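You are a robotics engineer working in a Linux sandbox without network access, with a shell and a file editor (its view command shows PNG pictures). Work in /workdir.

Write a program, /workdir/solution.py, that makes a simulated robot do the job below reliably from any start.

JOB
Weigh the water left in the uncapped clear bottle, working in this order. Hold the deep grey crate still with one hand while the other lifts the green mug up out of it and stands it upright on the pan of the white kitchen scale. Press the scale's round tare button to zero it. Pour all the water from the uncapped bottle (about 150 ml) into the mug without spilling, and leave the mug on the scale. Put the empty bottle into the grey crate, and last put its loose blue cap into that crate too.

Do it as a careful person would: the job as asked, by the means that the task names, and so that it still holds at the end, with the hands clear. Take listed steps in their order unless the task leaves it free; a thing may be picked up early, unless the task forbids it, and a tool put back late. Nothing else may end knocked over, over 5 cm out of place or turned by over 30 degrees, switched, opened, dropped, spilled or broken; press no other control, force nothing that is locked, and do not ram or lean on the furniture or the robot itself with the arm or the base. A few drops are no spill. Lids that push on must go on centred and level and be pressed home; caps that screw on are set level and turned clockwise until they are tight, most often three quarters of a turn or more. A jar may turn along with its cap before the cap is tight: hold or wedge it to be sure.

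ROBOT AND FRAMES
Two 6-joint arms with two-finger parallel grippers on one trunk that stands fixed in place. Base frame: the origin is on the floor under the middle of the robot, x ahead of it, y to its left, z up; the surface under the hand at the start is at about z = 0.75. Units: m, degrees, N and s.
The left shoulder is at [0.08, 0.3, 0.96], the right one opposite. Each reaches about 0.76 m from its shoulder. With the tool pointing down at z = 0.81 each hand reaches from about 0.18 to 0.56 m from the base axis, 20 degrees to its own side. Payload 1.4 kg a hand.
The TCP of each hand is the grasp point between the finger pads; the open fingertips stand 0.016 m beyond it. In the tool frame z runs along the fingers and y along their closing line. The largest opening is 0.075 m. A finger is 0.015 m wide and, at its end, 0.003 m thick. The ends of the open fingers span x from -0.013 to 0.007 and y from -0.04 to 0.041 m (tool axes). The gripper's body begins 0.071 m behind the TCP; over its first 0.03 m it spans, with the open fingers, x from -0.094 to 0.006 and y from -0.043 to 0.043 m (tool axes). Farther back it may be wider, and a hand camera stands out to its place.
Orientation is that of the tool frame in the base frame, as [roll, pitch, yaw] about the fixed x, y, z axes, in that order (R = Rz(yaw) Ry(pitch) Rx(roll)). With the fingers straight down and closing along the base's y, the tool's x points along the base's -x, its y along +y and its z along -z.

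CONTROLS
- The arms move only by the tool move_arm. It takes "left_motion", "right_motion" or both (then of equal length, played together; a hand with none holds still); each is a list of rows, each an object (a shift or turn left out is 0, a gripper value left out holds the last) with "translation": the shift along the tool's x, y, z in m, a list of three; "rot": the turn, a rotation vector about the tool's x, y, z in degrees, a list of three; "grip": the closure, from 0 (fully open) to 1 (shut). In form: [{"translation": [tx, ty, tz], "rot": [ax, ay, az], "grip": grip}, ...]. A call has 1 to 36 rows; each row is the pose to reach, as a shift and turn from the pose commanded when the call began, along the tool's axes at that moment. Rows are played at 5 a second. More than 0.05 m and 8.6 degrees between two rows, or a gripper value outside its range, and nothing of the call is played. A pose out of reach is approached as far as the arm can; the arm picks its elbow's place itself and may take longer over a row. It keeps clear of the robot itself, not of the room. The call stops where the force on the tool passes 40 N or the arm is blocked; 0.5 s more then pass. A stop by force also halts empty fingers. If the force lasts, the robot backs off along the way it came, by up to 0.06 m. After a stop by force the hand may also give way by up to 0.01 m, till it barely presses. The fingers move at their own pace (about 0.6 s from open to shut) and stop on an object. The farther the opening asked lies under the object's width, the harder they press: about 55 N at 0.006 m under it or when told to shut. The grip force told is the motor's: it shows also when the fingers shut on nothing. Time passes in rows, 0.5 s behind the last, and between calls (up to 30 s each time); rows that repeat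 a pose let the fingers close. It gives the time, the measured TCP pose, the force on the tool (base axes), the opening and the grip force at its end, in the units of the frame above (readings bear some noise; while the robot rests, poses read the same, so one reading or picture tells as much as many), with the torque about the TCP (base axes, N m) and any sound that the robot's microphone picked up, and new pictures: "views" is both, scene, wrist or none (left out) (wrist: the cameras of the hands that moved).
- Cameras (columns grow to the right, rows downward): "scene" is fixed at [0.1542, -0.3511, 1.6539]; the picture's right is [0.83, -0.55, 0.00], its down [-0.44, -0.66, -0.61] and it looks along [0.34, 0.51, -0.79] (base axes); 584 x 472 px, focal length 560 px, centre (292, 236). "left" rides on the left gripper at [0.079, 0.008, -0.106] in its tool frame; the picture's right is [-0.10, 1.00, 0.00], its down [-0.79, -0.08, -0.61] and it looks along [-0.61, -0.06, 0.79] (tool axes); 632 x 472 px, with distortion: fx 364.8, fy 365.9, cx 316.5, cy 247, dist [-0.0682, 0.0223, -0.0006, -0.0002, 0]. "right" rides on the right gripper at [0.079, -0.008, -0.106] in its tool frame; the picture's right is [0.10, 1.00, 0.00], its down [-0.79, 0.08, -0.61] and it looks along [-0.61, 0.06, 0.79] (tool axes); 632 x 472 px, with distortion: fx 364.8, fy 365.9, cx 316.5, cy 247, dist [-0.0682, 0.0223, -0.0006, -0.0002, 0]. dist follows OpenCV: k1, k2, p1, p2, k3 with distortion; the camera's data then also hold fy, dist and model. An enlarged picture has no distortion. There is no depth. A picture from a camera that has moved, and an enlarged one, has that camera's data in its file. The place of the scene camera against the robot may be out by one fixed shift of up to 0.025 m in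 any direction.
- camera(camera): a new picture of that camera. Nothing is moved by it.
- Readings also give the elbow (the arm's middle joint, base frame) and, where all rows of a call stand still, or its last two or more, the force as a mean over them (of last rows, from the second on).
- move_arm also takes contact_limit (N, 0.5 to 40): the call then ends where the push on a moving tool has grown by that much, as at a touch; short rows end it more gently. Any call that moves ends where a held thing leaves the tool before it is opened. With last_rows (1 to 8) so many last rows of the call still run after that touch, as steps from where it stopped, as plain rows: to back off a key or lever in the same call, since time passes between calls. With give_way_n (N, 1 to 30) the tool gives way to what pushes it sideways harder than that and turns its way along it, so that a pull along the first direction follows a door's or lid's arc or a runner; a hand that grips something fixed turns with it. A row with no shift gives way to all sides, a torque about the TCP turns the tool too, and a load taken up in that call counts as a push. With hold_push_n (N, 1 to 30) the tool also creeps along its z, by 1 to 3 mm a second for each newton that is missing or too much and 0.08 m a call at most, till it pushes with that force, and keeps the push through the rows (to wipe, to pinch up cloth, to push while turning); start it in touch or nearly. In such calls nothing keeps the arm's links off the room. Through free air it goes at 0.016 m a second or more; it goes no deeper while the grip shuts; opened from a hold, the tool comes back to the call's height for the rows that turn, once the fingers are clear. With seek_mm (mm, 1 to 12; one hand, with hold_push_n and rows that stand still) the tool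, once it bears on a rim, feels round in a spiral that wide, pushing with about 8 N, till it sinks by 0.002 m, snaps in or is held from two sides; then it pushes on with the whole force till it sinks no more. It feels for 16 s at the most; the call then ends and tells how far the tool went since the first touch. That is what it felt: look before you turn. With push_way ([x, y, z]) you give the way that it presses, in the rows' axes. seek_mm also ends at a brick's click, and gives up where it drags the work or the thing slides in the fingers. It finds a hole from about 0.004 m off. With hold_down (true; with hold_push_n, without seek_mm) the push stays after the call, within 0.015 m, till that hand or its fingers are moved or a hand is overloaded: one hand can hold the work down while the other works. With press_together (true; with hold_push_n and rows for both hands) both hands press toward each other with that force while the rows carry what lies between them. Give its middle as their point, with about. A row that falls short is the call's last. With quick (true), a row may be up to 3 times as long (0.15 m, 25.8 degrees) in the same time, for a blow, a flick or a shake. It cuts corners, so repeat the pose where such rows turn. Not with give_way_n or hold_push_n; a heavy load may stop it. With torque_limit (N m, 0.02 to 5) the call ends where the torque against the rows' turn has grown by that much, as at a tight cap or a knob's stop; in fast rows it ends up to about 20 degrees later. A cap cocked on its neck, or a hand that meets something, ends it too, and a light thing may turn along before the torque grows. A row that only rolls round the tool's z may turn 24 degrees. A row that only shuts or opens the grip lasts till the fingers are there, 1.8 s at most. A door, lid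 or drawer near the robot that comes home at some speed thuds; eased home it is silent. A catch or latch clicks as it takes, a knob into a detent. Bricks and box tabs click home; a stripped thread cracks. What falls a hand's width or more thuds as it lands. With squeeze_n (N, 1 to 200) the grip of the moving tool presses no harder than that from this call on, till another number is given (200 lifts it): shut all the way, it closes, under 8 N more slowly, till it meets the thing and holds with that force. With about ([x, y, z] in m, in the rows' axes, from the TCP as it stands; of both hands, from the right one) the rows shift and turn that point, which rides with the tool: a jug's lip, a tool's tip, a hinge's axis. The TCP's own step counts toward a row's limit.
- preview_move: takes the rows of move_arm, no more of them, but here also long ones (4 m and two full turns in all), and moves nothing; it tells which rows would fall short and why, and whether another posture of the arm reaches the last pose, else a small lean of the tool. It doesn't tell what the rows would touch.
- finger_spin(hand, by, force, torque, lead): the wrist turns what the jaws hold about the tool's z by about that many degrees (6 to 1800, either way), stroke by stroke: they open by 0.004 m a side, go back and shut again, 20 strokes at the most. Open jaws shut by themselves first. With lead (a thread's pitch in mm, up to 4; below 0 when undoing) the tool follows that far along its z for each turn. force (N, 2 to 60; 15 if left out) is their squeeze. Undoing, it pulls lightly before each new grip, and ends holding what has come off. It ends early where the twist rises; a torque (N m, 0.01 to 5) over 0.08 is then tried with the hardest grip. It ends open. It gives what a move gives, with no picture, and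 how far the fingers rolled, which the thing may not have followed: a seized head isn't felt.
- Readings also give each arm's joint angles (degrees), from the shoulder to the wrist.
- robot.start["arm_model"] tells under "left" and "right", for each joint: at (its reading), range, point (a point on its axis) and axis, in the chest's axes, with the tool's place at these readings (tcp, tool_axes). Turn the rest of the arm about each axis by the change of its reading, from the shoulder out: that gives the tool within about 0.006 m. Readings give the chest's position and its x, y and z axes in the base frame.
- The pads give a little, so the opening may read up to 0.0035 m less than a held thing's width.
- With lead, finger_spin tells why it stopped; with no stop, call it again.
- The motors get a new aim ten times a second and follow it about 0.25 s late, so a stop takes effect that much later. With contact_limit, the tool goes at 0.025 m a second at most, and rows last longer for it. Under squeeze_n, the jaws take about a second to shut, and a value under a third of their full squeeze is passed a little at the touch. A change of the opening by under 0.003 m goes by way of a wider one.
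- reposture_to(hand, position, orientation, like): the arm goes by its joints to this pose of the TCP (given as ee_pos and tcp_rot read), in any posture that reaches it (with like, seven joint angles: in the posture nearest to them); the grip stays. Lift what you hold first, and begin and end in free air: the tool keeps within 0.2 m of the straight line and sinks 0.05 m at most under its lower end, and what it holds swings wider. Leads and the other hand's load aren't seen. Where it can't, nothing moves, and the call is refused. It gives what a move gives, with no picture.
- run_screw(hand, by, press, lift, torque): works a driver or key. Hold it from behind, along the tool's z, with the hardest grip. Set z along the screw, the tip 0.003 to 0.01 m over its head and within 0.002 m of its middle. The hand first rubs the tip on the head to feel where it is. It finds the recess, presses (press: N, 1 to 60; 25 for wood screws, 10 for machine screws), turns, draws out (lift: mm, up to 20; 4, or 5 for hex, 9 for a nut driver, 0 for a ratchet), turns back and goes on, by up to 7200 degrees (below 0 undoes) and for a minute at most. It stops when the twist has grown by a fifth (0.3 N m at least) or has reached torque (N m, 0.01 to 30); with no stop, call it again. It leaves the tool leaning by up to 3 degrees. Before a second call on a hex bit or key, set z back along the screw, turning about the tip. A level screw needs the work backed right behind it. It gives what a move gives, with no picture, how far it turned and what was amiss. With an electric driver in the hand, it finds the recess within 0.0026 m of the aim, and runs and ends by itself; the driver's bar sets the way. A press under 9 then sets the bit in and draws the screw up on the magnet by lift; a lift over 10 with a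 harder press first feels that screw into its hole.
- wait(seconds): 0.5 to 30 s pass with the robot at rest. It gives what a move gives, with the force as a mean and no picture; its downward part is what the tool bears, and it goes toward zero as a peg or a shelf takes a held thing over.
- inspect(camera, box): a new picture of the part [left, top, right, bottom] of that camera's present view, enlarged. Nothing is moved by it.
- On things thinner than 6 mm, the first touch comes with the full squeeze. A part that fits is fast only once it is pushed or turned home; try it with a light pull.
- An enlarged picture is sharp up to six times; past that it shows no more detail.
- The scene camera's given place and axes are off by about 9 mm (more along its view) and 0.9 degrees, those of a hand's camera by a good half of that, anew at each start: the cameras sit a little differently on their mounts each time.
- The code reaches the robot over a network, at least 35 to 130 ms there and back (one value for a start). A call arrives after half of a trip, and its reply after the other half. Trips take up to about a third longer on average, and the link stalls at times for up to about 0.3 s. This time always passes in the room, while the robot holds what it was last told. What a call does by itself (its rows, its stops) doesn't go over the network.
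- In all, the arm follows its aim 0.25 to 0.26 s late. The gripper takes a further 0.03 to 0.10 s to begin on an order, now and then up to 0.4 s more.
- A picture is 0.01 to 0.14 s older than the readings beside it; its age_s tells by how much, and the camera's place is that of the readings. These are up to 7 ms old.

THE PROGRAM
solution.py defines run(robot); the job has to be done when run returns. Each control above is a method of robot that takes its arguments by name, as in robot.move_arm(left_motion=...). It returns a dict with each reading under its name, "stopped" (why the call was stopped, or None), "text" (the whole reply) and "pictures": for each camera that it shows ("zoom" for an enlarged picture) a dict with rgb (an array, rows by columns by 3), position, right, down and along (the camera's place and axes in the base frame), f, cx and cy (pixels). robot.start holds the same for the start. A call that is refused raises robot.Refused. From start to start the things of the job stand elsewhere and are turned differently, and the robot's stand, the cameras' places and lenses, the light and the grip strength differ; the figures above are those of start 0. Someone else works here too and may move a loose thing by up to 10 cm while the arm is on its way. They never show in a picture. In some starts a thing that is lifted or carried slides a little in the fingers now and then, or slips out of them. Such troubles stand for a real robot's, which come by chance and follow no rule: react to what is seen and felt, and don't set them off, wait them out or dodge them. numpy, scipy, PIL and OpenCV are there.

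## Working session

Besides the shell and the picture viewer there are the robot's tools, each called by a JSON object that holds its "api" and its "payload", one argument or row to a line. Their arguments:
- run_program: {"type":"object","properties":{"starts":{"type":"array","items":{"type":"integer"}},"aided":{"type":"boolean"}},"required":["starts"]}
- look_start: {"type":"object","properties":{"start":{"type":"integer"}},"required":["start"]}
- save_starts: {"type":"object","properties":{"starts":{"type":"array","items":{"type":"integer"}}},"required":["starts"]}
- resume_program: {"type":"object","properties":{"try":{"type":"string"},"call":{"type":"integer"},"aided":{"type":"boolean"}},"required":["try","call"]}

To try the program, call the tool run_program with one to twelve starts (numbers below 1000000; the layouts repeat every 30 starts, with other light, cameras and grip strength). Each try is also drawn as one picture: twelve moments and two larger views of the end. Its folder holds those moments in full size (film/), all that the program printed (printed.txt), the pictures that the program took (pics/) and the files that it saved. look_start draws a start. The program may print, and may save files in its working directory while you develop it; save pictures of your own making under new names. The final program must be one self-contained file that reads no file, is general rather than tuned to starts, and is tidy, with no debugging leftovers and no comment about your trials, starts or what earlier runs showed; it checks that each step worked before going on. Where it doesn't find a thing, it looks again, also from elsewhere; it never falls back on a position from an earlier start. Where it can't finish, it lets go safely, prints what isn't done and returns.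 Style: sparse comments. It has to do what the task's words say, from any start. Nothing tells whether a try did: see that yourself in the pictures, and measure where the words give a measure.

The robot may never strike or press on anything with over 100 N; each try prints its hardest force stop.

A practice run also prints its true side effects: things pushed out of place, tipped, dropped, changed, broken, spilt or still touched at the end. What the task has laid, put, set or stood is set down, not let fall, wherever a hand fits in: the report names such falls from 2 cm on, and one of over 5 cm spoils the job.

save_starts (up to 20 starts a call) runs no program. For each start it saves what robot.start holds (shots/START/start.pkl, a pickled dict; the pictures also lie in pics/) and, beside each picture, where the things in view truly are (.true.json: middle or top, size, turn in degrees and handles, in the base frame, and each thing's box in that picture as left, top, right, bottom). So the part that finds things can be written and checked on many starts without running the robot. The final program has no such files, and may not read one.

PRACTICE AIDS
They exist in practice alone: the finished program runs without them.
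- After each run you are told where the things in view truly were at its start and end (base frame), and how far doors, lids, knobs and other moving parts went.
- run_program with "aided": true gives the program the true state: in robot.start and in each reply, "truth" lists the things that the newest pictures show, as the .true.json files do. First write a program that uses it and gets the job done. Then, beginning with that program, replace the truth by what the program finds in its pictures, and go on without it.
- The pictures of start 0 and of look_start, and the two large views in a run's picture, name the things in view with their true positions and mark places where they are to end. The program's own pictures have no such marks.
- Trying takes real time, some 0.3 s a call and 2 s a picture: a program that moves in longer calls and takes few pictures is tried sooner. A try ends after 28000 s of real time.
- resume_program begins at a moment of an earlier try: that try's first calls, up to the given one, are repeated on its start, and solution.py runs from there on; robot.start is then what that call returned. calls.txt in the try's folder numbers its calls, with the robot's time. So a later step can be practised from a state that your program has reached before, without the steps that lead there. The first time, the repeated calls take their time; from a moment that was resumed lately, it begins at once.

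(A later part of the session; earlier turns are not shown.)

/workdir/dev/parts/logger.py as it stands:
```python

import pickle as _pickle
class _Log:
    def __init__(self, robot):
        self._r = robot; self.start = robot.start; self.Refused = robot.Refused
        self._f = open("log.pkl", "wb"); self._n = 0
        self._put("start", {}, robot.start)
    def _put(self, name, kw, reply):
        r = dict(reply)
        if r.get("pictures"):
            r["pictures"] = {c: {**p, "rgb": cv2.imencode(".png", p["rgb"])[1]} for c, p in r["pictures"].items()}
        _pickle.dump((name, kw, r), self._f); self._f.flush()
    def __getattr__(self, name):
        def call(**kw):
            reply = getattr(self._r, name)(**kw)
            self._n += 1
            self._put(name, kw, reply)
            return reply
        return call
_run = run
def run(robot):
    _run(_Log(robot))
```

```bash
cd /workdir && ls && wc -l src/*.py dev/*.py && cat dev/build.sh && cat src/a_core.py src/b_view.py
```

```text
dev
pics
runs
shots
solution.py
src
start0
  240 src/a_core.py
  142 src/b_view.py
  145 src/c_find.py
  138 src/d_space.py
   57 src/e_grips.py
   84 src/f_rig.py
   32 src/g_job.py
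   61 dev/anchor.py
   32 dev/anchor2.py
   50 dev/calib_test.py
   32 dev/design.py
   21 dev/fitmodel.py
   27 dev/fitmodel2.py
   24 dev/fitmodel3.py
   26 dev/geom.py
   19 dev/kin0.py
   46 dev/lib.py
   18 dev/montage.py
   38 dev/off.py
   10 dev/plan0.py
   18 dev/plan1.py
   11 dev/plan2.py
   19 dev/plan3.py
   91 dev/sfm.py
   13 dev/t1.py
    9 dev/t10.py
   17 dev/t11.py
   13 dev/t2.py
   20 dev/t3.py
   10 dev/t4.py
   11 dev/t5.py
    7 dev/t6.py
   16 dev/t7.py
    7 dev/t8.py
    9 dev/t9.py
   25 dev/tips.py
 1538 total
#!/bin/bash
# usage: build.sh [experiment file]  -> dev build with logger ; build.sh final
cd /workdir
if [ "$1" = final ]; then cat src/*.py > solution.py; else cat src/*.py $1 dev/parts/logger.py > solution.py; fi
python -c "import ast;ast.parse(open('solution.py').read())"; wc -l solution.py
"""Weighs the water of a bottle in a mug on a kitchen scale, then clears the bottle and its cap into a crate.

Lengths are in m and angles in degrees. A pose is a pair (position, rotation matrix) in the base frame.
"""
from copy import copy
from dataclasses import dataclass
from itertools import combinations, product

import cv2
import numpy as np
from scipy.optimize import least_squares
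from scipy.spatial.transform import Rotation

TABLE = 0.75
UP = np.array([0.0, 0.0, 1.0])
OPENING = 0.075

CRATE_HALF, CRATE_HEIGHT, CRATE_FLOOR, CRATE_WALL = np.array([0.2, 0.15]), 0.17, 0.012, 0.013
HOLE_COUNT, HOLE_PITCH, HOLE_SIZE = (8, 5), np.array([0.042, 0.0477]), 0.0255
SCALE_HALF, SCALE_HEIGHT = np.array([0.11, 0.085]), 0.018
PAN = np.array([0.018, 0.0, SCALE_HEIGHT])
BUTTON, BUTTON_RADIUS = np.array([-0.086, -0.055, 0.021]), 0.009
DISPLAY, DISPLAY_HALF = np.array([-0.086, -0.001, SCALE_HEIGHT]), np.array([0.012, 0.0295])
MUG_RADIUS, MUG_HEIGHT = 0.039, 0.095
BOTTLE_RADIUS, BOTTLE_HEIGHT, NECK_RADIUS = 0.032, 0.213, 0.014
LABEL_FOOT, LABEL_TOP, SHOULDER, NECK_FOOT, NECK_RING = 0.062, 0.110, 0.145, 0.19, 0.199
CAP_RADIUS, CAP_HEIGHT = 0.016, 0.013


class Failure(Exception):
    """A step did not work."""


# ---------------------------------------------------------------- geometry

def vec(*parts):
    return np.stack(np.broadcast_arrays(*parts), -1).astype(float)


def norm(v):
    return np.linalg.norm(v, axis=-1)


def unit(v):
    return v / np.maximum(norm(v), 1e-12)[..., None]


def cos(degrees):
    return np.cos(np.radians(degrees))


def sin(degrees):
    return np.sin(np.radians(degrees))


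def bearing(v):
    return np.degrees(np.arctan2(v[..., 1], v[..., 0]))


def wrap(degrees):
    return (degrees + 180) % 360 - 180


def about(axis, degrees):
    k = "xyz".index(axis)
    i, j = (k + 1) % 3, (k + 2) % 3
    m = np.zeros(np.shape(degrees) + (3, 3))
    m[..., k, k] = 1
    m[..., i, i] = m[..., j, j] = cos(degrees)
    m[..., j, i] = sin(degrees)
    m[..., i, j] = -m[..., j, i]
    return m


def turn(degrees):
    return Rotation.from_rotvec(degrees, degrees=True).as_matrix()


def turn_of(matrix):
    return Rotation.from_matrix(matrix).as_rotvec(degrees=True)


def apply(rot, v):
    return np.einsum("...ij,...j->...i", rot, v)


def transposed(rot):
    return np.swapaxes(rot, -1, -2)


def aim(heading, tilt, roll=0.0):
    """Tool axes with the fingers raised by tilt from straight down, toward heading."""
    return about("z", heading) @ about("y", 180.0 - np.asarray(tilt)) @ about("z", roll)


def grid(*ranges):
    return [g.ravel() for g in np.meshgrid(*ranges, indexing="ij")]


@dataclass
class Thing:
    """Where a thing is: the middle of its underside and its axes, in the base frame or in a hand's."""
    pos: np.ndarray
    rot: np.ndarray
    score: float = 0.0

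    @property
    def yaw(self):
        return bearing(self.rot[:, 0])

    @property
    def lean(self):
        return np.degrees(np.arccos(np.clip(self.rot[2, 2], -1, 1)))

    def at(self, local):
        return self.pos + np.asarray(local) @ self.rot.T

    def local(self, points):
        return (points - self.pos) @ self.rot

    def seen_from(self, pos, rot):
        return Thing(rot.T @ (self.pos - pos), rot.T @ self.rot, self.score)

    def carried_to(self, pos, rot):
        return Thing(pos + rot @ self.pos, rot @ self.rot, self.score)


# ---------------------------------------------------------------- arms

class Chain:
    """An arm's nominal kinematics; at zero angles the upper arm stands upright and the rest points ahead."""
    ZERO = np.array([0, 0, 0, 90, 0, 90, 0])
    JOINTS = [0, 1, 3, 4, 5, 6]

    def __init__(self, model, chest):
        rot, shift, points, axes = np.eye(3), np.zeros(3), [], []
        for point, axis, at, zero in zip(model["point"], model["axis"], model["at"], self.ZERO):
            points.append(rot @ point + shift)
            axes.append(rot @ axis)
            step = turn(np.array(axis) * (zero - at))
            shift, rot = shift + rot @ (point - step @ point), rot @ step
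        tcp = rot @ model["tcp"] + shift
        self.base = vec(points[0][0], points[0][1], points[1][2]) + chest
        self.offset = points[1][0] - points[0][0]
        self.upper = points[3][2] - points[1][2]
        self.fore = (points[4] - points[3]) * [1, 0, 1]
        self.link = points[5][0] - points[4][0]
        self.wrist = vec(tcp[2] - points[4][2], 0, points[5][0] - tcp[0])
        self.sign = np.sign([axes[0][2], 1, 1, 1, axes[5][2], axes[6][0]])
        self.low, self.high = np.sort([self.angles(ends) for ends in np.array(model["range"]).T], axis=0)

    def angles(self, readings):
        return (readings - self.ZERO)[self.JOINTS] * self.sign

    def forward(self, q):
        """The tool's pose, and the origin and axes of each link."""
        swing = about("z", q[..., 0])
        upper, fore, link = (swing @ about("y", q[..., 1:n].sum(-1)) for n in (2, 3, 4))
        shoulder = self.base + swing[..., 0] * self.offset
        elbow = shoulder + upper[..., 2] * self.upper
        hinge = elbow + fore @ self.fore
        rot = link @ about("z", q[..., 4]) @ about("x", q[..., 5]) @ about("y", 90.0)
        pos = hinge + link[..., 0] * self.link - rot @ self.wrist
        return pos, rot, ((shoulder, upper), (elbow, fore), (hinge, link))

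    def inverse(self, pos, rot):
        wrist = pos + rot @ self.wrist - self.base
        swing = bearing(wrist)
        local = about("z", -swing) @ rot
        pitch = bearing(vec(local[..., 0, 2], -local[..., 2, 2]))
        hinge = vec(norm(wrist[..., :2]) - self.offset - self.link * cos(pitch), wrist[..., 2] + self.link * sin(pitch))
        upper, fore, span = self.upper, norm(self.fore), norm(hinge)
        at_shoulder, at_elbow = np.degrees(np.arccos(np.clip(
            [(upper ** 2 + span ** 2 - fore ** 2) / (2 * upper * span),
             (upper ** 2 + fore ** 2 - span ** 2) / (2 * upper * fore)], -1, 1)))
        lift = 90 - bearing(hinge) - at_shoulder
        bend = 90 - at_elbow + bearing(self.fore[::2])
        side = np.degrees(np.arcsin(np.clip(local[..., 1, 2], -1, 1)))
        return vec(swing, lift, bend, pitch - lift - bend, side, bearing(vec(local[..., 1, 1], local[..., 1, 0])))

    def slack(self, q):
        """Degrees left to the nearest joint stop or to a nearly straight elbow."""
        straight = q[..., 2] + 80 - bearing(self.fore[::2])
        return np.minimum(np.minimum(q - self.low, self.high - q).min(-1), straight)


class Arm:
    """An arm's state and the errors between its motor angles and the true places of its hand and camera."""
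    # Spread of the errors: joint zeros, camera turn, camera shift, base shift, base tilt.
    SPREAD = np.r_[1.0, 0.5, 0.5, 4.0, 2.5, 2.5, [0.3] * 3, [0.004] * 3, [0.02] * 3, 0.3, 0.6]
    BACKLASH = np.array([0.15, 0.02, 0.02, 0.02, 0.06, 0.02])
    SAG = np.array([[0, 0.28, 0, 0, 0, 0], [0, 0.18, 0.2, 0, 0, 0], [0, 0.05, 0.06, 0.29, 0, 0]])

    def __init__(self, name, start):
        self.name = name
        self.side = 1 if name == "left" else -1
        self.chain = Chain(start["arm_model"][name], np.array(start["chest position"]))
        self.set_errors(np.zeros(len(self.SPREAD)))
        self.q, self.lag, self.lead, self.trim = None, np.zeros(6), np.zeros(6), np.zeros(6)
        self.read(start)
        self.home, self.command = self.q, self.q
        picture = start["pictures"][name]
        axes = Rotation.from_matrix(np.c_[picture["right"], picture["down"], picture["along"]]).as_matrix()
        self.mount = Thing(np.array(picture["position"]), axes).seen_from(*self.chain.forward(self.q)[:2])
        self.load = None

    def set_errors(self, errors):
        self.zeros, self.camera_turn, self.camera_shift = errors[:6], turn(errors[6:9]), errors[9:12]
        self.base_shift, self.base_turn = errors[12:15], turn([errors[15], errors[16], 0])

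    def read(self, reply):
        q = self.chain.angles(np.array(reply[self.name + "_joint angles"]))
        if self.q is not None:
            self.lag = np.clip(self.lag + q - self.q, -self.BACKLASH, self.BACKLASH)
        self.q = q
        self.width = reply[self.name + "_gripper_width"]
        self.squeeze = reply[self.name + "_grasp_force"]

    def deviation(self, q):
        return self.zeros + vec(sin(q[..., 1]), cos(q[..., 1:3].sum(-1)), cos(q[..., 1:4].sum(-1))) @ self.SAG

    def frames(self, q):
        """The true frames of the tool and the three long links at motor angles q."""
        pos, rot, links = self.chain.forward(q + self.deviation(q))
        base = self.chain.base
        return [((p - base) @ self.base_turn.T + base + self.base_shift, self.base_turn @ r)
                for p, r in ((pos, rot), *links)]

    def pose(self, q=None):
        return self.frames(self.q - self.lag if q is None else q)[0]

    def solve(self, pos, rot):
        base = self.chain.base
        q = self.chain.inverse((pos - base - self.base_shift) @ self.base_turn + base, self.base_turn.T @ rot)
        return q - self.deviation(q - self.zeros)

    @property
    def camera(self):
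        return Thing(self.mount.pos + self.camera_shift, self.mount.rot @ self.camera_turn)


# ---------------------------------------------------------------- pictures

def hand_parts(width):
    """Corners of the two fingers and the palm in the tool frame."""
    fingers = [[(x, side * (width / 2 + y), z) for x, y, z in (
        (0.006, 0, 0.016), (0.006, 0.003, 0.016), (-0.012, 0, 0.016), (-0.012, 0.003, 0.016),
        (0.007, 0, -0.062), (0.007, 0.032, -0.062), (-0.094, 0, -0.056), (-0.094, 0.032, -0.056))] for side in (-1, 1)]
    palm = list(product((0.006, -0.094), (-0.075, 0.075), (-0.058, -0.08)))
    return [np.array(part) for part in (*fingers, palm)]


class View:
    """A hand camera's picture with the arm's state at that moment."""

    def __init__(self, picture, arm):
        self.rgb, self.arm, self.q, self.width = picture["rgb"], arm, arm.q - arm.lag, arm.width
        self.focal = np.array([picture["f"], picture.get("fy", picture["f"])])
        self.centre = np.array([picture["cx"], picture["cy"]])
        self.dist = np.array(picture.get("dist", np.zeros(5)), float)
        self.place()

    def place(self):
        self.hand = self.arm.pose(self.q)
        self.camera = self.arm.camera.carried_to(*self.hand)
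        self.layers = {}

    def pixels(self, local):
        """Pixels of points given in the camera's frame; far outside the picture if they are not in front of it."""
        depth = np.maximum(local[..., 2], 1e-4)
        x, y = local[..., 0] / depth, local[..., 1] / depth
        k1, k2, p1, p2, fx, fy, cx, cy = np.r_[self.dist[:4], self.focal, self.centre].tolist()
        r2 = np.minimum(x * x + y * y, 2.0)
        gain = 1 + r2 * (k1 + k2 * r2) + 2 * np.clip(p1 * y + p2 * x, -0.01, 0.01)
        return np.stack([(x * gain + p2 * r2) * fx + cx, (y * gain + p1 * r2) * fy + cy], -1)

    def project(self, points):
        return self.pixels(self.camera.local(points))

    def rays(self, pixels):
        """Unit directions in the camera's frame."""
        flat = cv2.undistortPoints(((pixels - self.centre) / self.focal)[:, None], np.eye(3), self.dist)[:, 0]
        return unit(vec(flat[:, 0], flat[:, 1], 1))

    def free(self, margin=4):
        """Mask of the pixels that the camera's own hand does not hide."""
        hidden = np.zeros(self.rgb.shape[:2], np.uint8)
        for part in hand_parts(self.width):
            corners = np.clip(self.pixels(self.arm.camera.local(part)), -8000, 8000)
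            cv2.fillConvexPoly(hidden, cv2.convexHull(corners.astype(np.int32)), 1)
        return cv2.dilate(hidden, np.ones((2 * margin + 1,) * 2)) == 0

    def layer(self, name):
        """A logarithmic measure of brightness or colour per pixel, NaN where the hand is."""
        if not self.layers:
            colour = np.log(cv2.GaussianBlur(self.rgb.astype(np.float32), (0, 0), 0.6) + 14)
            colour[~self.free()] = np.nan
            r, g, b = np.moveaxis(colour, 2, 0)
            self.layers = {"light": (r + g + b) / 3, "green": g - np.maximum(r, b), "blue": b - np.maximum(r, g - 0.15),
                           "warm": r - b, "lime": g - b}
        return self.layers[name]

    def sample(self, name, local):
        """A layer's values at a two-dimensional array of points in the camera's frame."""
        pixels = np.float32(np.clip(self.pixels(local), -99, 9999))
        return cv2.remap(self.layer(name), pixels, None, cv2.INTER_LINEAR, borderValue=np.nan)


# ---------------------------------------------------------------- calibration

FINGERTIPS = np.array([[0.005, -0.0396, 0.016], [0.005, 0.0396, 0.016]])


def find_fingertips(views):
    """Pixels of the two open fingertips, which stay dark in all of one camera's pictures."""
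    light = np.sort([view.rgb.max(2) for view in views], axis=0)[-2].astype(np.float32)
    tips = []
    for guess in views[0].pixels(views[0].arm.camera.local(FINGERTIPS)).round():
        patch = cv2.resize(cv2.getRectSubPix(light, (121, 121), tuple(guess)), None, fx=4, fy=4)
        dark = patch < (np.percentile(patch[-40:], 8) + np.percentile(patch[:60], 30)) / 2
        _, labels, stats, _ = cv2.connectedComponentsWithStats(dark.astype(np.uint8))
        rows, columns = np.nonzero(labels == 1 + stats[1:, cv2.CC_STAT_AREA].argmax())
        top = rows < rows.min() + 12
        tips.append(guess + (vec(columns[top].mean(), rows[top].mean()) + 0.5) / 4 - 60.5)
    return np.array(tips)


def match_features(views):
    """For each feature seen in two pictures: their two indices and the two rays."""
    sift = cv2.SIFT_create(1200, contrastThreshold=0.02, enable_precise_upscale=True)
    features = []
    for view in views:
        keys, marks = sift.detectAndCompute(cv2.cvtColor(view.rgb, cv2.COLOR_RGB2GRAY), view.free(28).astype(np.uint8))
        if len(keys) < 10:
            raise Failure("a picture shows too little to calibrate the arms")
        features.append((view.rays(np.array([key.pt for key in keys])), np.sqrt(marks / marks.sum(1, keepdims=True))))
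    matches = []
    for a, b in combinations(range(len(views)), 2):
        unlike = 1 - features[a][1] @ features[b][1].T
        best = unlike.argmin(1)
        nearest, second = np.partition(unlike, 1, axis=1)[:, :2].T
        sure = np.nonzero((unlike.argmin(0)[best] == np.arange(len(best))) & (nearest < 0.55 * second))[0]
        matches += [(a, b, features[a][0][i], features[b][0][best[i]]) for i in sure]
    return [np.array(column) for column in zip(*matches)]


def calibrate(arms, views):
    """Fits both arms' errors so that matched rays meet and the fingertips are where they show."""
    first, second, first_rays, second_rays = match_features(views)
    own = [[i for i, view in enumerate(views) if view.arm is arm] for arm in arms]
    tips = [find_fingertips([views[i] for i in indices]) for indices in own]
    angles = np.array([view.q for view in views])

    def misfits(x, chosen):
        eyes, axes, priors = np.zeros((len(views), 3)), np.zeros((len(views), 3, 3)), [x]
        for arm, errors, indices, seen in zip(arms, x.reshape(2, -1), own, tips):
            arm.set_errors(errors * arm.SPREAD)
            pos, rot = arm.pose(angles[indices])
            eyes[indices], axes[indices] = pos + rot @ arm.camera.pos, rot @ arm.camera.rot
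            priors.append(np.arcsinh((views[indices[0]].pixels(arm.camera.local(FINGERTIPS)) - seen).ravel()) * 4)
            priors.append((arm.pose(arm.home)[0] - arm.chain.forward(arm.home)[0]) / 0.004)
        base = eyes[second[chosen]] - eyes[first[chosen]]
        a, b = apply(axes[first[chosen]], first_rays[chosen]), apply(axes[second[chosen]], second_rays[chosen])
        across_a, across_b, normal = np.cross(base, a), np.cross(base, b), np.cross(a, b)
        gap = views[0].focal[0] * (across_a * b).sum(1) / np.hypot(norm(across_a), norm(across_b))
        return gap, (across_b * normal).sum(1) / (norm(normal) ** 2 + 1e-12), np.concatenate(priors)

    def residuals(x, chosen, scale):
        gap, _, priors = misfits(x, chosen)
        return np.r_[0.5 * np.sign(gap) * np.sqrt(np.log1p((gap / scale) ** 2)), priors]

    x = np.zeros(2 * len(Arm.SPREAD))
    for gate, scale in ((50, 8), (15, 3), (4, 1), (1.5, 0.5)):
        gap, distance, _ = misfits(x, slice(None))
        chosen = (abs(gap) < gate) & (distance > 0.12) & (distance < 2)
        if chosen.sum() < 300:
            raise Failure("the pictures have too little in common to calibrate the arms")
        x = least_squares(residuals, x, args=(chosen, scale), max_nfev=20).x
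    misfits(x, chosen)
    for view in views:
        view.place()
    return x
```

```bash
cd /workdir && cat src/c_find.py src/d_space.py
```

```text
# ---------------------------------------------------------------- finding things
# A model lists pairs of points on a thing, the first of which shows more of a layer than the second.
# Round things are given with x toward the camera; side is the angle from there to their outline.

def arc(radius, height, angles):
    return vec(radius * cos(angles), radius * sin(angles), height)


def rectangle(centre, half, count):
    """Points on the sides of a level rectangle and the outward directions there."""
    along, side = grid(np.linspace(-0.75, 0.75, count), np.arange(0, 360, 90))
    outward = arc(1, 0, side)
    return centre + (outward + arc(along, 0, side + 90)) * [*half, 0], outward


def across(points, direction, gap):
    return points + gap * direction, points - gap * direction


def flanks(radius, heights, side, gap):
    """Pairs just inside and just outside a round thing's outline."""
    angle, index = grid((-side, side), np.arange(len(heights)))
    radius = np.broadcast_to(radius, len(heights))[index]
    return arc(radius - gap, heights[index], angle), arc(radius + gap, heights[index], angle)


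NEAR, FAR, ROUND = np.linspace(-60, 60, 8), np.linspace(120, 240, 8), np.arange(0, 360, 30)


def crate_model(gap, side):
    holes = vec(*grid(*[(np.arange(n) - (n - 1) / 2) * pitch for n, pitch in zip(HOLE_COUNT, HOLE_PITCH)]), CRATE_FLOOR)
    inward = arc(1, 0, np.r_[0:40, 2:42] * 90)
    rim, outward = rectangle(UP * CRATE_HEIGHT, CRATE_HALF - CRATE_WALL, 8)
    return [("warm", 0.1, *across(np.r_[holes, holes] - inward * HOLE_SIZE / 2, inward, gap)),
            ("light", 0.3, rim + outward * min(gap, 0.005), rim - outward * gap - UP * gap)]


def scale_model(gap, side):
    return [("light", 0.2, *across(*rectangle(DISPLAY, DISPLAY_HALF, 4), gap)),
            ("light", 0.5, *across(BUTTON + arc(BUTTON_RADIUS, 0, ROUND), arc(1, 0, ROUND), min(gap, 0.005))),
            ("warm", 0.1, *across(*rectangle(UP * SCALE_HEIGHT, SCALE_HALF, 4), gap))]


def mug_model(gap, side):
    lip = MUG_RADIUS - 0.0022
    return [("green", 0.25, *flanks(MUG_RADIUS, np.linspace(0.012, 0.085, 8), side, gap)),
            ("green", 0.25, arc(MUG_RADIUS, MUG_HEIGHT - 0.002 - gap, NEAR), arc(MUG_RADIUS - gap, MUG_HEIGHT, NEAR)),
            ("green", 0.25, arc(MUG_RADIUS, gap + 0.002, NEAR), arc(MUG_RADIUS + gap, 0, NEAR)),
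            ("light", 0.3, arc(lip, MUG_HEIGHT, ROUND), arc(lip + 0.002 + gap, MUG_HEIGHT, ROUND)),
            ("light", 0.3, arc(lip, MUG_HEIGHT, ROUND), arc(lip - 0.002 - gap, MUG_HEIGHT, ROUND))]


def handle_model(gap, side):
    angle, flank = grid(np.linspace(-65, 65, 9), (-1, 1))
    bow = vec(MUG_RADIUS + 0.033 * cos(angle), 0, 0.052 + 0.03 * sin(angle))
    return [("green", 0.25, bow, bow + vec(0, flank * 0.014, 0)), ("green", 0.25, bow, bow + vec(0.014 * cos(angle), 0, 0))]


def bottle_model(gap, side):
    label, rest = np.linspace(LABEL_FOOT + 0.004, LABEL_TOP - 0.004, 8), np.r_[0.015, 0.03, 0.045, 0.125, 0.14]
    return [("light", 0.3, *flanks(BOTTLE_RADIUS, label, side, gap)[::-1]),
            ("light", 0.3, *flanks(BOTTLE_RADIUS, rest, side, gap)[::-1]),
            ("light", 0.3, *across(arc(BOTTLE_RADIUS, LABEL_FOOT, NEAR), -UP, gap)),
            ("light", 0.3, *across(arc(BOTTLE_RADIUS, LABEL_TOP, FAR), UP, gap)),
            ("light", 0.3, *flanks(NECK_RADIUS + 0.001, np.linspace(NECK_RING, BOTTLE_HEIGHT - 0.002, 3), side, gap)[::-1]),
            ("blue", 0.2, arc(NECK_RADIUS + 0.001, NECK_RING, NEAR), arc(NECK_RADIUS + 0.003 + gap, NECK_RING - gap, NEAR))]


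def cap_model(gap, side):
    top, wide = CAP_HEIGHT - 0.0015, np.linspace(100, 260, 12)
    return [("light", 0.5, *flanks(CAP_RADIUS, np.array([0.003, 0.008]), side, gap)[::-1]),
            ("light", 0.5, arc(CAP_RADIUS + gap, 0, NEAR), arc(CAP_RADIUS, gap, NEAR)),
            ("blue", 0.4, *across(arc(CAP_RADIUS - 0.0012, top, wide), -arc(1, 0, wide), gap)),
            ("blue", 0.4, arc(0.006, top, NEAR), arc(CAP_RADIUS + 0.004 + gap, 0, NEAR))]


@dataclass
class Kind:
    model: callable
    distance: callable
    radius: float
    step: float
    pivot: np.ndarray
    least: float


def likeness(model, radius, view, pos, rot, gap):
    """For a batch of poses, from -1 to 1: how well the view agrees with the model; hidden pairs count as 0."""
    side = 90
    if radius:
        eye = apply(transposed(rot), view.camera.pos - pos)
        rot = rot @ about("z", bearing(eye))
        side = np.degrees(np.arccos(min(radius / np.median(norm(eye[:, :2])), 0.9)))
    origin, axes = np.float32(view.camera.local(pos)), np.float32(view.camera.rot.T @ rot)
    agreement = []
    for layer, contrast, *pair in model(gap, side):
        more, less = (view.sample(layer, origin[:, None] + np.float32(points) @ transposed(axes)) for points in pair)
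        agreement.append(np.nan_to_num(np.tanh((more - less) / contrast)))
    return np.hstack(agreement).mean(1)


def best_pose(kind, views, pos, rot, gap):
    rot = np.broadcast_to(rot, (len(pos), 3, 3))
    scores = np.array([likeness(kind.model, kind.radius, view, pos, rot, gap) for view in views])
    best = scores.sum(0).argmax()
    return Thing(pos[best], rot[best], scores[:, best].max()), best


def refine(kind, views, thing, shifts, turns, pivot=None):
    """Pattern search along the given shifts and turns (rows of vectors), in ever finer steps."""
    pivot = kind.pivot if pivot is None else pivot
    moves = np.array(list(product((0, -1, 1), repeat=len(shifts) + len(turns))))
    for size in (1, 0.5, 0.25, 0.125):
        for _ in range(8):
            rot = turn(size * moves[:, len(shifts):] @ np.reshape(turns, (-1, 3))) @ thing.rot
            pos = thing.at(pivot) + size * moves[:, :len(shifts)] @ shifts - rot @ pivot
            thing, best = best_pose(kind, views, pos, rot, max(kind.step * size, 0.0015))
            if best == 0:
                break
    return thing


def search(kind, views, centre, reach, yaws=(0.0,)):
    """The best place for an upright thing within reach (x, y) of centre."""
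    x, y, yaw = grid(*[np.arange(-r, r + 1e-6, kind.step * 1.2) for r in np.broadcast_to(reach, 2)], yaws)
    rot = about("z", yaw)
    pos = centre + vec(x, y, 0) + kind.pivot - rot @ kind.pivot
    found = [best_pose(kind, views, pos[i:i + 8000], rot[i:i + 8000], kind.step)[0] for i in range(0, len(pos), 8000)]
    thing = best_pose(kind, views, np.array([t.pos for t in found]), np.array([t.rot for t in found]), kind.step)[0]
    return refine(kind, views, thing, np.eye(3)[:2] * kind.step, [] if kind.radius else [UP * 2])


def handle_yaw(mug, views):
    rot = about("z", np.arange(0, 360, 4.0))
    pos = np.tile(mug.pos, (len(rot), 1))
    return rot[sum(likeness(handle_model, 0, view, pos, rot, 0) for view in views).argmax()]


KINDS = {"crate": Kind(crate_model, None, 0, 0.007, np.zeros(3), 0.3),
         "scale": Kind(scale_model, None, 0, 0.006, DISPLAY, 0.3),
         "mug": Kind(mug_model, None, MUG_RADIUS, 0.006, np.zeros(3), 0.3),
         "bottle": Kind(bottle_model, None, BOTTLE_RADIUS, 0.004, np.zeros(3), 0.3),
         "cap": Kind(cap_model, None, CAP_RADIUS, 0.006, np.zeros(3), 0.3)}


# ---------------------------------------------------------------- free space

def solid(across, along):
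    """Signed distance to a solid from the signed distances to its bounds in two perpendicular directions."""
    return np.hypot(np.maximum(across, 0), np.maximum(along, 0)) + np.minimum(np.maximum(across, along), 0)


def to_rectangle(p, half):
    return solid(abs(p[..., 0]) - half[0], abs(p[..., 1]) - half[1])


def to_crate(p):
    outline = to_rectangle(p, CRATE_HALF - CRATE_WALL / 2)
    return np.minimum(solid(abs(outline) - CRATE_WALL / 2, p[..., 2] - CRATE_HEIGHT), solid(outline, p[..., 2] - CRATE_FLOOR))


def to_scale(p):
    return solid(to_rectangle(p, SCALE_HALF), p[..., 2] - SCALE_HEIGHT)


def to_mug(p):
    handle = solid(to_rectangle(p - [0.04, 0, 0], (0.038, 0.008)), p[..., 2] - 0.088)
    return np.minimum(solid(norm(p[..., :2]) - MUG_RADIUS, p[..., 2] - MUG_HEIGHT), handle)


def bottle_radius(height):
    return np.interp(height, (SHOULDER, NECK_FOOT), (BOTTLE_RADIUS, NECK_RADIUS))


def to_bottle(p):
    return solid(norm(p[..., :2]) - bottle_radius(p[..., 2] - 0.008), p[..., 2] - BOTTLE_HEIGHT)


def to_cap(p):
    return solid(norm(p[..., :2]) - CAP_RADIUS, p[..., 2] - CAP_HEIGHT)


def ring(radius, height, count):
    angles = np.arange(count) * 360 / count
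    return vec(radius * cos(angles), radius * sin(angles), height)


def balls(centres, radius):
    return np.c_[centres, np.broadcast_to(radius, len(centres))]


DISTANCE = {"crate": to_crate, "scale": to_scale, "mug": to_mug, "bottle": to_bottle, "cap": to_cap}
LOAD_BALLS = {
    "mug": np.r_[balls(ring(0.03, 0.01, 6), 0.012), [(0, 0, 0.05, 0.041), (0.058, 0, 0.04, 0.022), (0.058, 0, 0.068, 0.022)]],
    "bottle": np.r_[balls(ring(0.023, 0.009, 6), 0.011), balls(vec(0, 0, (0.04, 0.075, 0.11, 0.14)), 0.034),
                    [(0, 0, 0.175, 0.022), (0, 0, 0.202, 0.017)]],
    "cap": balls(ring(0.01, 0.0065, 4), 0.0075)}
FINGER_BALLS = np.array([(0.003, 0.002, 0.013, 0.003), (-0.009, 0.002, 0.013, 0.003), (0, 0.005, -0.005, 0.007),
                         (-0.026, 0.005, -0.005, 0.007), (-0.003, 0.01, -0.028, 0.011), (-0.046, 0.01, -0.028, 0.011),
                         (-0.008, 0.016, -0.053, 0.016), (-0.044, 0.016, -0.053, 0.016), (-0.079, 0.016, -0.055, 0.016)])
HAND_BALLS = np.r_[balls(vec(*grid((-0.014, -0.074), (-0.026, 0.026)), -0.084), 0.023),
                   [(-0.044, 0, -0.115, 0.034), (-0.044, 0, -0.166, 0.038), (0.022, 0, -0.125, 0.018),
                    (0.055, 0, -0.125, 0.016), (0.086, 0, -0.118, 0.025)]]
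LINK_BALLS = [balls(vec(0, 0, (0.07, 0.13, 0.19)), 0.045),
              balls(vec((0, 0.06, 0.11, 0.155, 0.2), 0, (0, 0.05, 0.06, 0.06, 0.06)), (0.05, 0.04, 0.036, 0.036, 0.036)),
              balls(vec((0, 0.03, 0.074), 0, (0, 0.04, 0.048)), (0.042, 0.03, 0.036))]


def arm_balls(arm, q, width, load=None):
    """Centres and radii of balls that cover an arm, its fingers first, and the named thing that it carries."""
    finger = FINGER_BALLS + [0, width / 2, 0, 0]
    hand = [finger, finger * [1, -1, 1, 1], HAND_BALLS]
    if load:
        name, thing = load
        hand.append(balls(thing.at(LOAD_BALLS[name][:, :3]), LOAD_BALLS[name][:, 3]))
    parts = [np.concatenate(hand), *LINK_BALLS]
    centres = [pos[..., None, :] + part[:, :3] @ transposed(rot) for (pos, rot), part in zip(arm.frames(q), parts)]
    return np.concatenate(centres, -2), np.concatenate(parts)[:, 3]


class Space:
    """What one arm has to keep clear of: the table, the robot, and the things that stand about."""

    def __init__(self, arm, other, things, width, load=None, touch=()):
        """The fingers may touch the things named in touch."""
        self.arm, self.things, self.width, self.load, self.touch = arm, things, width, load, touch
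        self.other = arm_balls(other, other.q, other.width, other.load)

    def clearance(self, q):
        centres, radii = arm_balls(self.arm, q, self.width, self.load)
        distances = {name: DISTANCE[name](thing.local(centres)) for name, thing in self.things.items()}
        distances["table"] = centres[..., 2] - TABLE
        for name in self.touch:
            distances[name][..., :2 * len(FINGER_BALLS)] = 1
        platform = solid(centres[..., 0] - 0.16, centres[..., 2] - 0.89)
        mast = norm(centres[..., :2]) - 0.06
        theirs, their_radii = self.other
        apart = np.sqrt(abs((centres ** 2).sum(-1)[..., None] - 2 * centres @ theirs.T + (theirs ** 2).sum(1))) - their_radii
        return (np.min([*distances.values(), platform, mast, apart.min(-1) - 0.005], axis=0) - radii).min(-1)

    def merit(self, places, rot):
        """For each candidate, how much room its poses leave to the joints and to all things; -inf if too little."""
        q = self.arm.solve(np.array(places), rot)
        slack = self.arm.chain.slack(q).min(0)
        room = np.zeros(len(slack))
        room[slack > 3] = self.clearance(q[:, slack > 3]).min(0)
        return np.where(room > 0.002, np.minimum(np.minimum(room / 0.025, slack / 12), 1), -np.inf)

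    def route(self, goal, margin=0.03):
        """A smooth path of motor angles from the present ones to goal."""
        arm, start = self.arm, self.arm.q
        s = np.linspace(0, 1, 33)[:, None]
        line, bends = start + s * (goal - start), np.hstack([3 * s * (1 - s) ** 2, 3 * s ** 2 * (1 - s)])
        ends = line[[0, -1]]
        end_room, end_slack = self.clearance(ends), min(5, arm.chain.slack(ends).min())
        end_places = arm.pose(ends)[0]

        def judge(paths):
            pos, rot = arm.pose(paths)
            wanted = np.minimum((end_room - 0.001 + 0.2 * norm(pos[..., None, :] - end_places)).min(-1), margin)
            lack = np.maximum(wanted - self.clearance(paths), 0) + np.maximum(end_slack - arm.chain.slack(paths), 0) / 200
            if self.load:
                upright = (rot @ self.load[1].rot[:, 2])[..., 2]
                lack += np.maximum(np.minimum(cos(25), upright[..., [0, -1]].min(-1, keepdims=True)) - upright, 0) / 10
            length = (norm(np.diff(paths, axis=-2)) / 200 + norm(np.diff(pos, axis=-2))).sum(-1)
            return lack.max(-1), length + 40 * lack.max(-1) + 4 * lack.sum(-1)

        if judge(line)[0] < 0.002:
            return line
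        rng = np.random.default_rng(0)
        for spread in (15, 25, 40):
            mean, deviation = np.zeros((2, 6)), np.full((2, 6), spread)
            for _ in range(12):
                tries = np.r_[mean + deviation * rng.normal(size=(90, 2, 6)), [mean]]
                lack, cost = judge(line + bends @ tries)
                best = cost.argsort()[:12]
                mean, deviation = tries[best].mean(0), 0.6 * tries[best].std(0) + 0.4 * deviation
            path = line + bends @ tries[best[0]]
            if lack[best[0]] < 0.01 and self.clearance(path).min() > min(0.008, end_room.min() - 0.002):
                return path
        raise Failure(f"the {arm.name} arm finds no free way")
```

```bash
cd /workdir && cat src/e_grips.py src/f_rig.py src/g_job.py && ls dev/parts && cat dev/parts/logger.py dev/parts/exp4.py dev/off.py dev/plan0.py
```

```text
# ---------------------------------------------------------------- grips
# Each function lists candidates: the TCP's offset from the thing, the tool's axes, the way back out, and a cost.

def crate_rim(crate):
    corner, tilt, wall = grid(np.arange(0.045, 0.16, 0.015), np.arange(25, 76, 5), (0, 1))
    local = vec(corner * wall, corner * (1 - wall), CRATE_HEIGHT - 0.012) - [*(CRATE_HALF - CRATE_WALL / 2), 0]
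    return local @ crate.rot.T, aim(crate.yaw + 90 * (1 - wall), tilt), UP * 0.05, 0 * tilt


def mug_rim(mug):
    heading, tilt, side = grid(np.arange(-90, 61, 10), np.arange(25, 56, 5), (-90, 90))
    by_handle = np.maximum(70 - abs(wrap(heading + side - mug.yaw)), 0)
    offset = arc(MUG_RADIUS - 0.004, MUG_HEIGHT - 0.012, heading + side)
    return offset, aim(heading, tilt), UP * 0.06, by_handle / 30 + abs(tilt - 42) / 100


def bottle_body(bottle):
    heading, tilt, height = grid(np.arange(-40, 111, 10), np.arange(60, 86, 5), (0.09, 0.105, 0.12))
    rot = aim(heading, tilt)
    return arc(0.002, height, heading), rot, rot[..., 2] * -0.08, abs(height - 0.1) * 4 + abs(tilt - 80) / 150


def bottle_neck(bottle):
    heading, tilt = grid(np.arange(-40, 111, 10), np.arange(30, 71, 5))
    rot = aim(heading, tilt)
    return arc(-0.004, NECK_RING + 0.006, heading), rot, rot[..., 2] * -0.07, abs(tilt - 55) / 150


def fingertip(tilt):
    """The lowest edge of a tilted fingertip: how far ahead of the TCP and how far below it."""
    return 0.016 * sin(tilt) - 0.006 * cos(tilt), 0.016 * cos(tilt) + 0.006 * sin(tilt)


def cap_sides(cap):
    heading, tilt = grid(np.arange(-110, 111, 10), np.arange(0, 46, 5))
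    ahead, below = fingertip(tilt)
    rot = aim(heading, tilt)
    return arc(-ahead - 0.005, below + 0.002, heading), rot, rot[..., 2] * -0.07, tilt / 150


@dataclass
class Grip:
    name: str
    candidates: callable
    opening: float
    force: float
    widths: tuple
    touch: tuple = ()


CRATE_RIM = Grip("crate", crate_rim, 0.05, 25, (0.003, 0.025))
MUG_RIM = Grip("mug", mug_rim, 0.04, 40, (0.001, 0.02))
BOTTLE_BODY = Grip("bottle", bottle_body, OPENING, 30, (0.055, 0.068))
BOTTLE_NECK = Grip("bottle", bottle_neck, 0.06, 25, (0.02, 0.036))
CAP_SIDES = Grip("cap", cap_sides, 0.056, 20, (0.024, 0.035), ("table",))


# ---------------------------------------------------------------- moving

class Rig:
    """Moves the arms along paths of motor angles, making up for the friction and softness of the joints."""
    FRICTION = np.array([0.18, 0.45, 0.35, 0.3, 0.32, 0.25])

    def __init__(self, robot):
        self.robot = robot
        self.arms = self.left, self.right = Arm("left", robot.start), Arm("right", robot.start)

    def call(self, control, **options):
        self.reply = getattr(self.robot, control)(**options)
        for arm in self.arms:
            arm.read(self.reply)
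        return self.reply

    def timed(self, paths, speed):
        """The paths resampled to rows that start and end gently."""
        lengths = {}
        for arm, path in paths.items():
            pos, rot = arm.pose(path)
            steps = np.maximum(norm(np.diff(pos, axis=0)) / 0.022, norm(turn_of(transposed(rot[:-1]) @ rot[1:])) / 4.2)
            lengths[arm] = np.r_[0, np.cumsum(steps + 1e-9)]
        count = int(max(length[-1] for length in lengths.values()) / speed) + 2
        share = 0.5 - 0.5 * cos(180 * np.arange(1, count + 1) / count)
        return {arm: np.array([np.interp(share * lengths[arm][-1], lengths[arm], joint) for joint in path.T]).T
                for arm, path in paths.items()}

    def play(self, paths, speed=1.0, **options):
        """Follows the paths together and tells why the move was stopped, if it was."""
        commands = {}
        for arm, steps in self.timed(paths, speed).items():
            commands[arm] = []
            for before, q in zip([paths[arm][0], *steps], steps):
                arm.lead = np.clip(arm.lead + 4 * (q - before), -self.FRICTION, self.FRICTION)
                commands[arm].append(q + arm.lead + arm.trim)
            commands[arm].append(commands[arm][-1])
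        for first in range(0, len(steps) + 1, 36):
            for arm, angles in commands.items():
                origin = Thing(*arm.chain.forward(arm.command)[:2])
                pos, rot, _ = arm.chain.forward(np.array(angles[first:first + 36]))
                options[arm.name + "_motion"] = [{"translation": shift.tolist(), "rot": spin.tolist()}
                                                 for shift, spin in zip(origin.local(pos), turn_of(origin.rot.T @ rot))]
                arm.command = angles[first:first + 36][-1]
            reply = self.call("move_arm", **options)
            stop = reply["stopped"] or next((key for key in reply if "out of reach" in key), None)
            if stop:
                for arm in paths:
                    arm.lead, arm.command = np.zeros(6), arm.q + arm.trim
                return stop
        return None

    def follow(self, paths, speed=1.0):
        """Follows paths through free air."""
        stop = self.play(paths, speed)
        if stop:
            raise Failure(f"a move was stopped: {stop}")
        for arm, path in paths.items():
            arm.trim = np.clip(arm.trim + 0.3 * (path[-1] - arm.q), -3, 3)

    def line(self, arm, pos, rot=None):
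        start, axes = arm.pose(arm.q)
        s = np.linspace(0, 1, 13)[:, None]
        spin = np.zeros(3) if rot is None else turn_of(rot @ axes.T)
        path = arm.solve(start + s * (pos - start), turn(s * spin) @ axes)
        return path + (1 - s) * (arm.q - path[0])

    def settle(self, arm, pos, rot, within=0.0012):
        goal = arm.solve(pos, rot)
        for _ in range(5):
            now, axes = arm.pose(arm.q)
            if norm(now - pos) < within and norm(turn_of(axes.T @ rot)) < 1:
                return
            arm.trim = np.clip(arm.trim + 0.7 * (goal - arm.q), -3, 3)
            self.play({arm: np.array([arm.q, goal])})

    def grip(self, arm, width, force=200):
        row = {"grip": float(np.clip(1 - width / OPENING, 0, 1))}
        self.call("move_arm", **{arm.name + "_motion": [row] * 3}, squeeze_n=force)

    def look(self, arm):
        return View(self.robot.camera(camera=arm.name)["pictures"][arm.name], arm)


# ---------------------------------------------------------------- the job

class Job(Rig):
    # Look-outs of the left hand, mirrored for the right: x, y, z, heading, tilt, roll.
    SURVEY = [(0.41, 0.36, 1.04, -55, 33, 0), (0.34, 0.28, 1.04, 0, 15, 0), (0.23, 0.27, 1.05, -35, 27, -45),
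              (0.22, 0.24, 1.04, -15, 18, -10), (0.48, 0.21, 1.06, -35, 25, -75), (0.37, 0.20, 1.05, 35, 25, 75),
              (0.41, 0.15, 1.05, -50, 28, 75), (0.25, 0.16, 1.12, -30, 30, -5), (0.32, 0.11, 1.04, 30, 28, 0),
              (0.37, 0.08, 1.04, -15, 25, -5)]

    def __init__(self, robot):
        super().__init__(robot)
        self.things = {}

    def rise(self, arm):
        """A path straight up, on which the hand tilts only as far as its wrist needs."""
        pos, rot = arm.pose(arm.q)
        places = np.linspace(pos, vec(pos[0], pos[1], TABLE + 0.28), 13)
        tilt = np.maximum(6 - arm.chain.slack(arm.solve(places, rot)), 0)
        return arm.solve(places, about("y", -tilt) @ rot)

    def lookout(self, arm, x, y, z, heading, tilt, roll):
        return arm.solve(vec(x, y * arm.side, z), aim(heading * arm.side, tilt, roll * arm.side))

    def survey(self):
        self.follow({arm: self.rise(arm) for arm in self.arms})
        views = []
        for poses in zip(self.SURVEY[::-1], self.SURVEY):
            self.follow({arm: np.linspace(arm.q, self.lookout(arm, *pose), 13) for arm, pose in zip(self.arms, poses)})
            views += [self.look(arm) for arm in self.arms]
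        return views
base0.py
exp1.py
exp2.py
exp3.py
exp4.py
logger.py
rig0.py

import pickle as _pickle
class _Log:
    def __init__(self, robot):
        self._r = robot; self.start = robot.start; self.Refused = robot.Refused
        self._f = open("log.pkl", "wb"); self._n = 0
        self._put("start", {}, robot.start)
    def _put(self, name, kw, reply):
        r = dict(reply)
        if r.get("pictures"):
            r["pictures"] = {c: {**p, "rgb": cv2.imencode(".png", p["rgb"])[1]} for c, p in r["pictures"].items()}
        _pickle.dump((name, kw, r), self._f); self._f.flush()
    def __getattr__(self, name):
        def call(**kw):
            reply = getattr(self._r, name)(**kw)
            self._n += 1
            self._put(name, kw, reply)
            return reply
        return call
_run = run
def run(robot):
    _run(_Log(robot))

def run(robot):
    j = Job(robot)
    j.survey()
import sys,time,warnings
from dev.lib import *
warnings.simplefilter('ignore')
for _f in sorted(glob.glob('/workdir/src/[a-y]*.py')): exec(compile(open(_f).read(),_f,'exec'))
def replay(run):
    L=load(run);s=L[0][2];arms=[Arm(h,s) for h in('left','right')];V=[];last=None
    for i,(n,k,r) in enumerate(L):
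        if 't' in r and 'left_joint angles' in r:
            for a in arms: a.read(r)
        for c,p in (r.get('pictures') or {}).items():
            c2=k.get('camera') if c=='zoom' else c
            if c2!='scene':
                v=View(p,arms[c2=='right']);v.i=i;v.zoom=c=='zoom';v.reply=r;V.append(v)
    return L,arms,V
def fmt(x): return [np.round(k*Arm.SPREAD*([1]*9+[1000]*6+[1,1]),1) for k in x.reshape(2,-1)]
def survey(run):
    L,arms,V=replay(run);V=[v for v in V if v.i>0]
    if not os.path.exists(run+'/x.pkl'): pickle.dump(calibrate(arms,V[:20]),open(run+'/x.pkl','wb'))
    x=pickle.load(open(run+'/x.pkl','rb'))
    for a,e in zip(arms,x.reshape(2,-1)): a.set_errors(e*a.SPREAD)
    for v in V: v.place()
    return L,arms,V
def true_things(r):
    T={}
    for t in r['truth']:
        if 'centre' in t: T[t['name']]=t
    o={}
    for k,n,dy in(('crate','spare crate',0),('scale','kitchen scale',90),('mug','mug',0),('bottle','water bottle',0),('cap','lid',0)):
        if n in T:
            t=T[n];o[k]=Thing(vec(*t['centre'][:2],t['foot_top_z'][0]),about('z',float(t['yaw']+dy)))
            if k=='mug': o[k].pos=o[k].at([-0.019,0,0])
    return o
def crop(v,p,size,out=200):
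    c=v.project(np.array(p));w=365*size/norm(p-v.camera.pos)
    M=np.array([[out/w,0,out/2-c[0]*out/w],[0,out/w,out/2-c[1]*out/w]])
    return cv2.warpAffine(v.rgb,M,(out,out),flags=cv2.INTER_CUBIC),M
def sees(v,p):
    c=v.project(np.array(p)).round().astype(int);return 0<=c[0]<632 and 0<=c[1]<472 and v.free()[c[1],c[0]]
from dev.off import *
class Rb: pass
def layout(n):
    rb=Rb();rb.start=pickle.load(open(f'shots/{n}/start.pkl','rb'));j=Job(rb);T=[]
    for f in glob.glob(f'shots/{n}/pics/*.true.json'): T+=json.load(open(f))['things']
    j.things=true_things({'truth':T})
    for a,p in zip(j.arms,(j.SURVEY[0],j.SURVEY[1])): a.q=j.lookout(a,*p)
    return j
def desc(rot):
    z=rot[:,2];return f"h{bearing(-rot[:,0]+z):.0f} t{np.degrees(np.arccos(-z[2])):.0f}"
```

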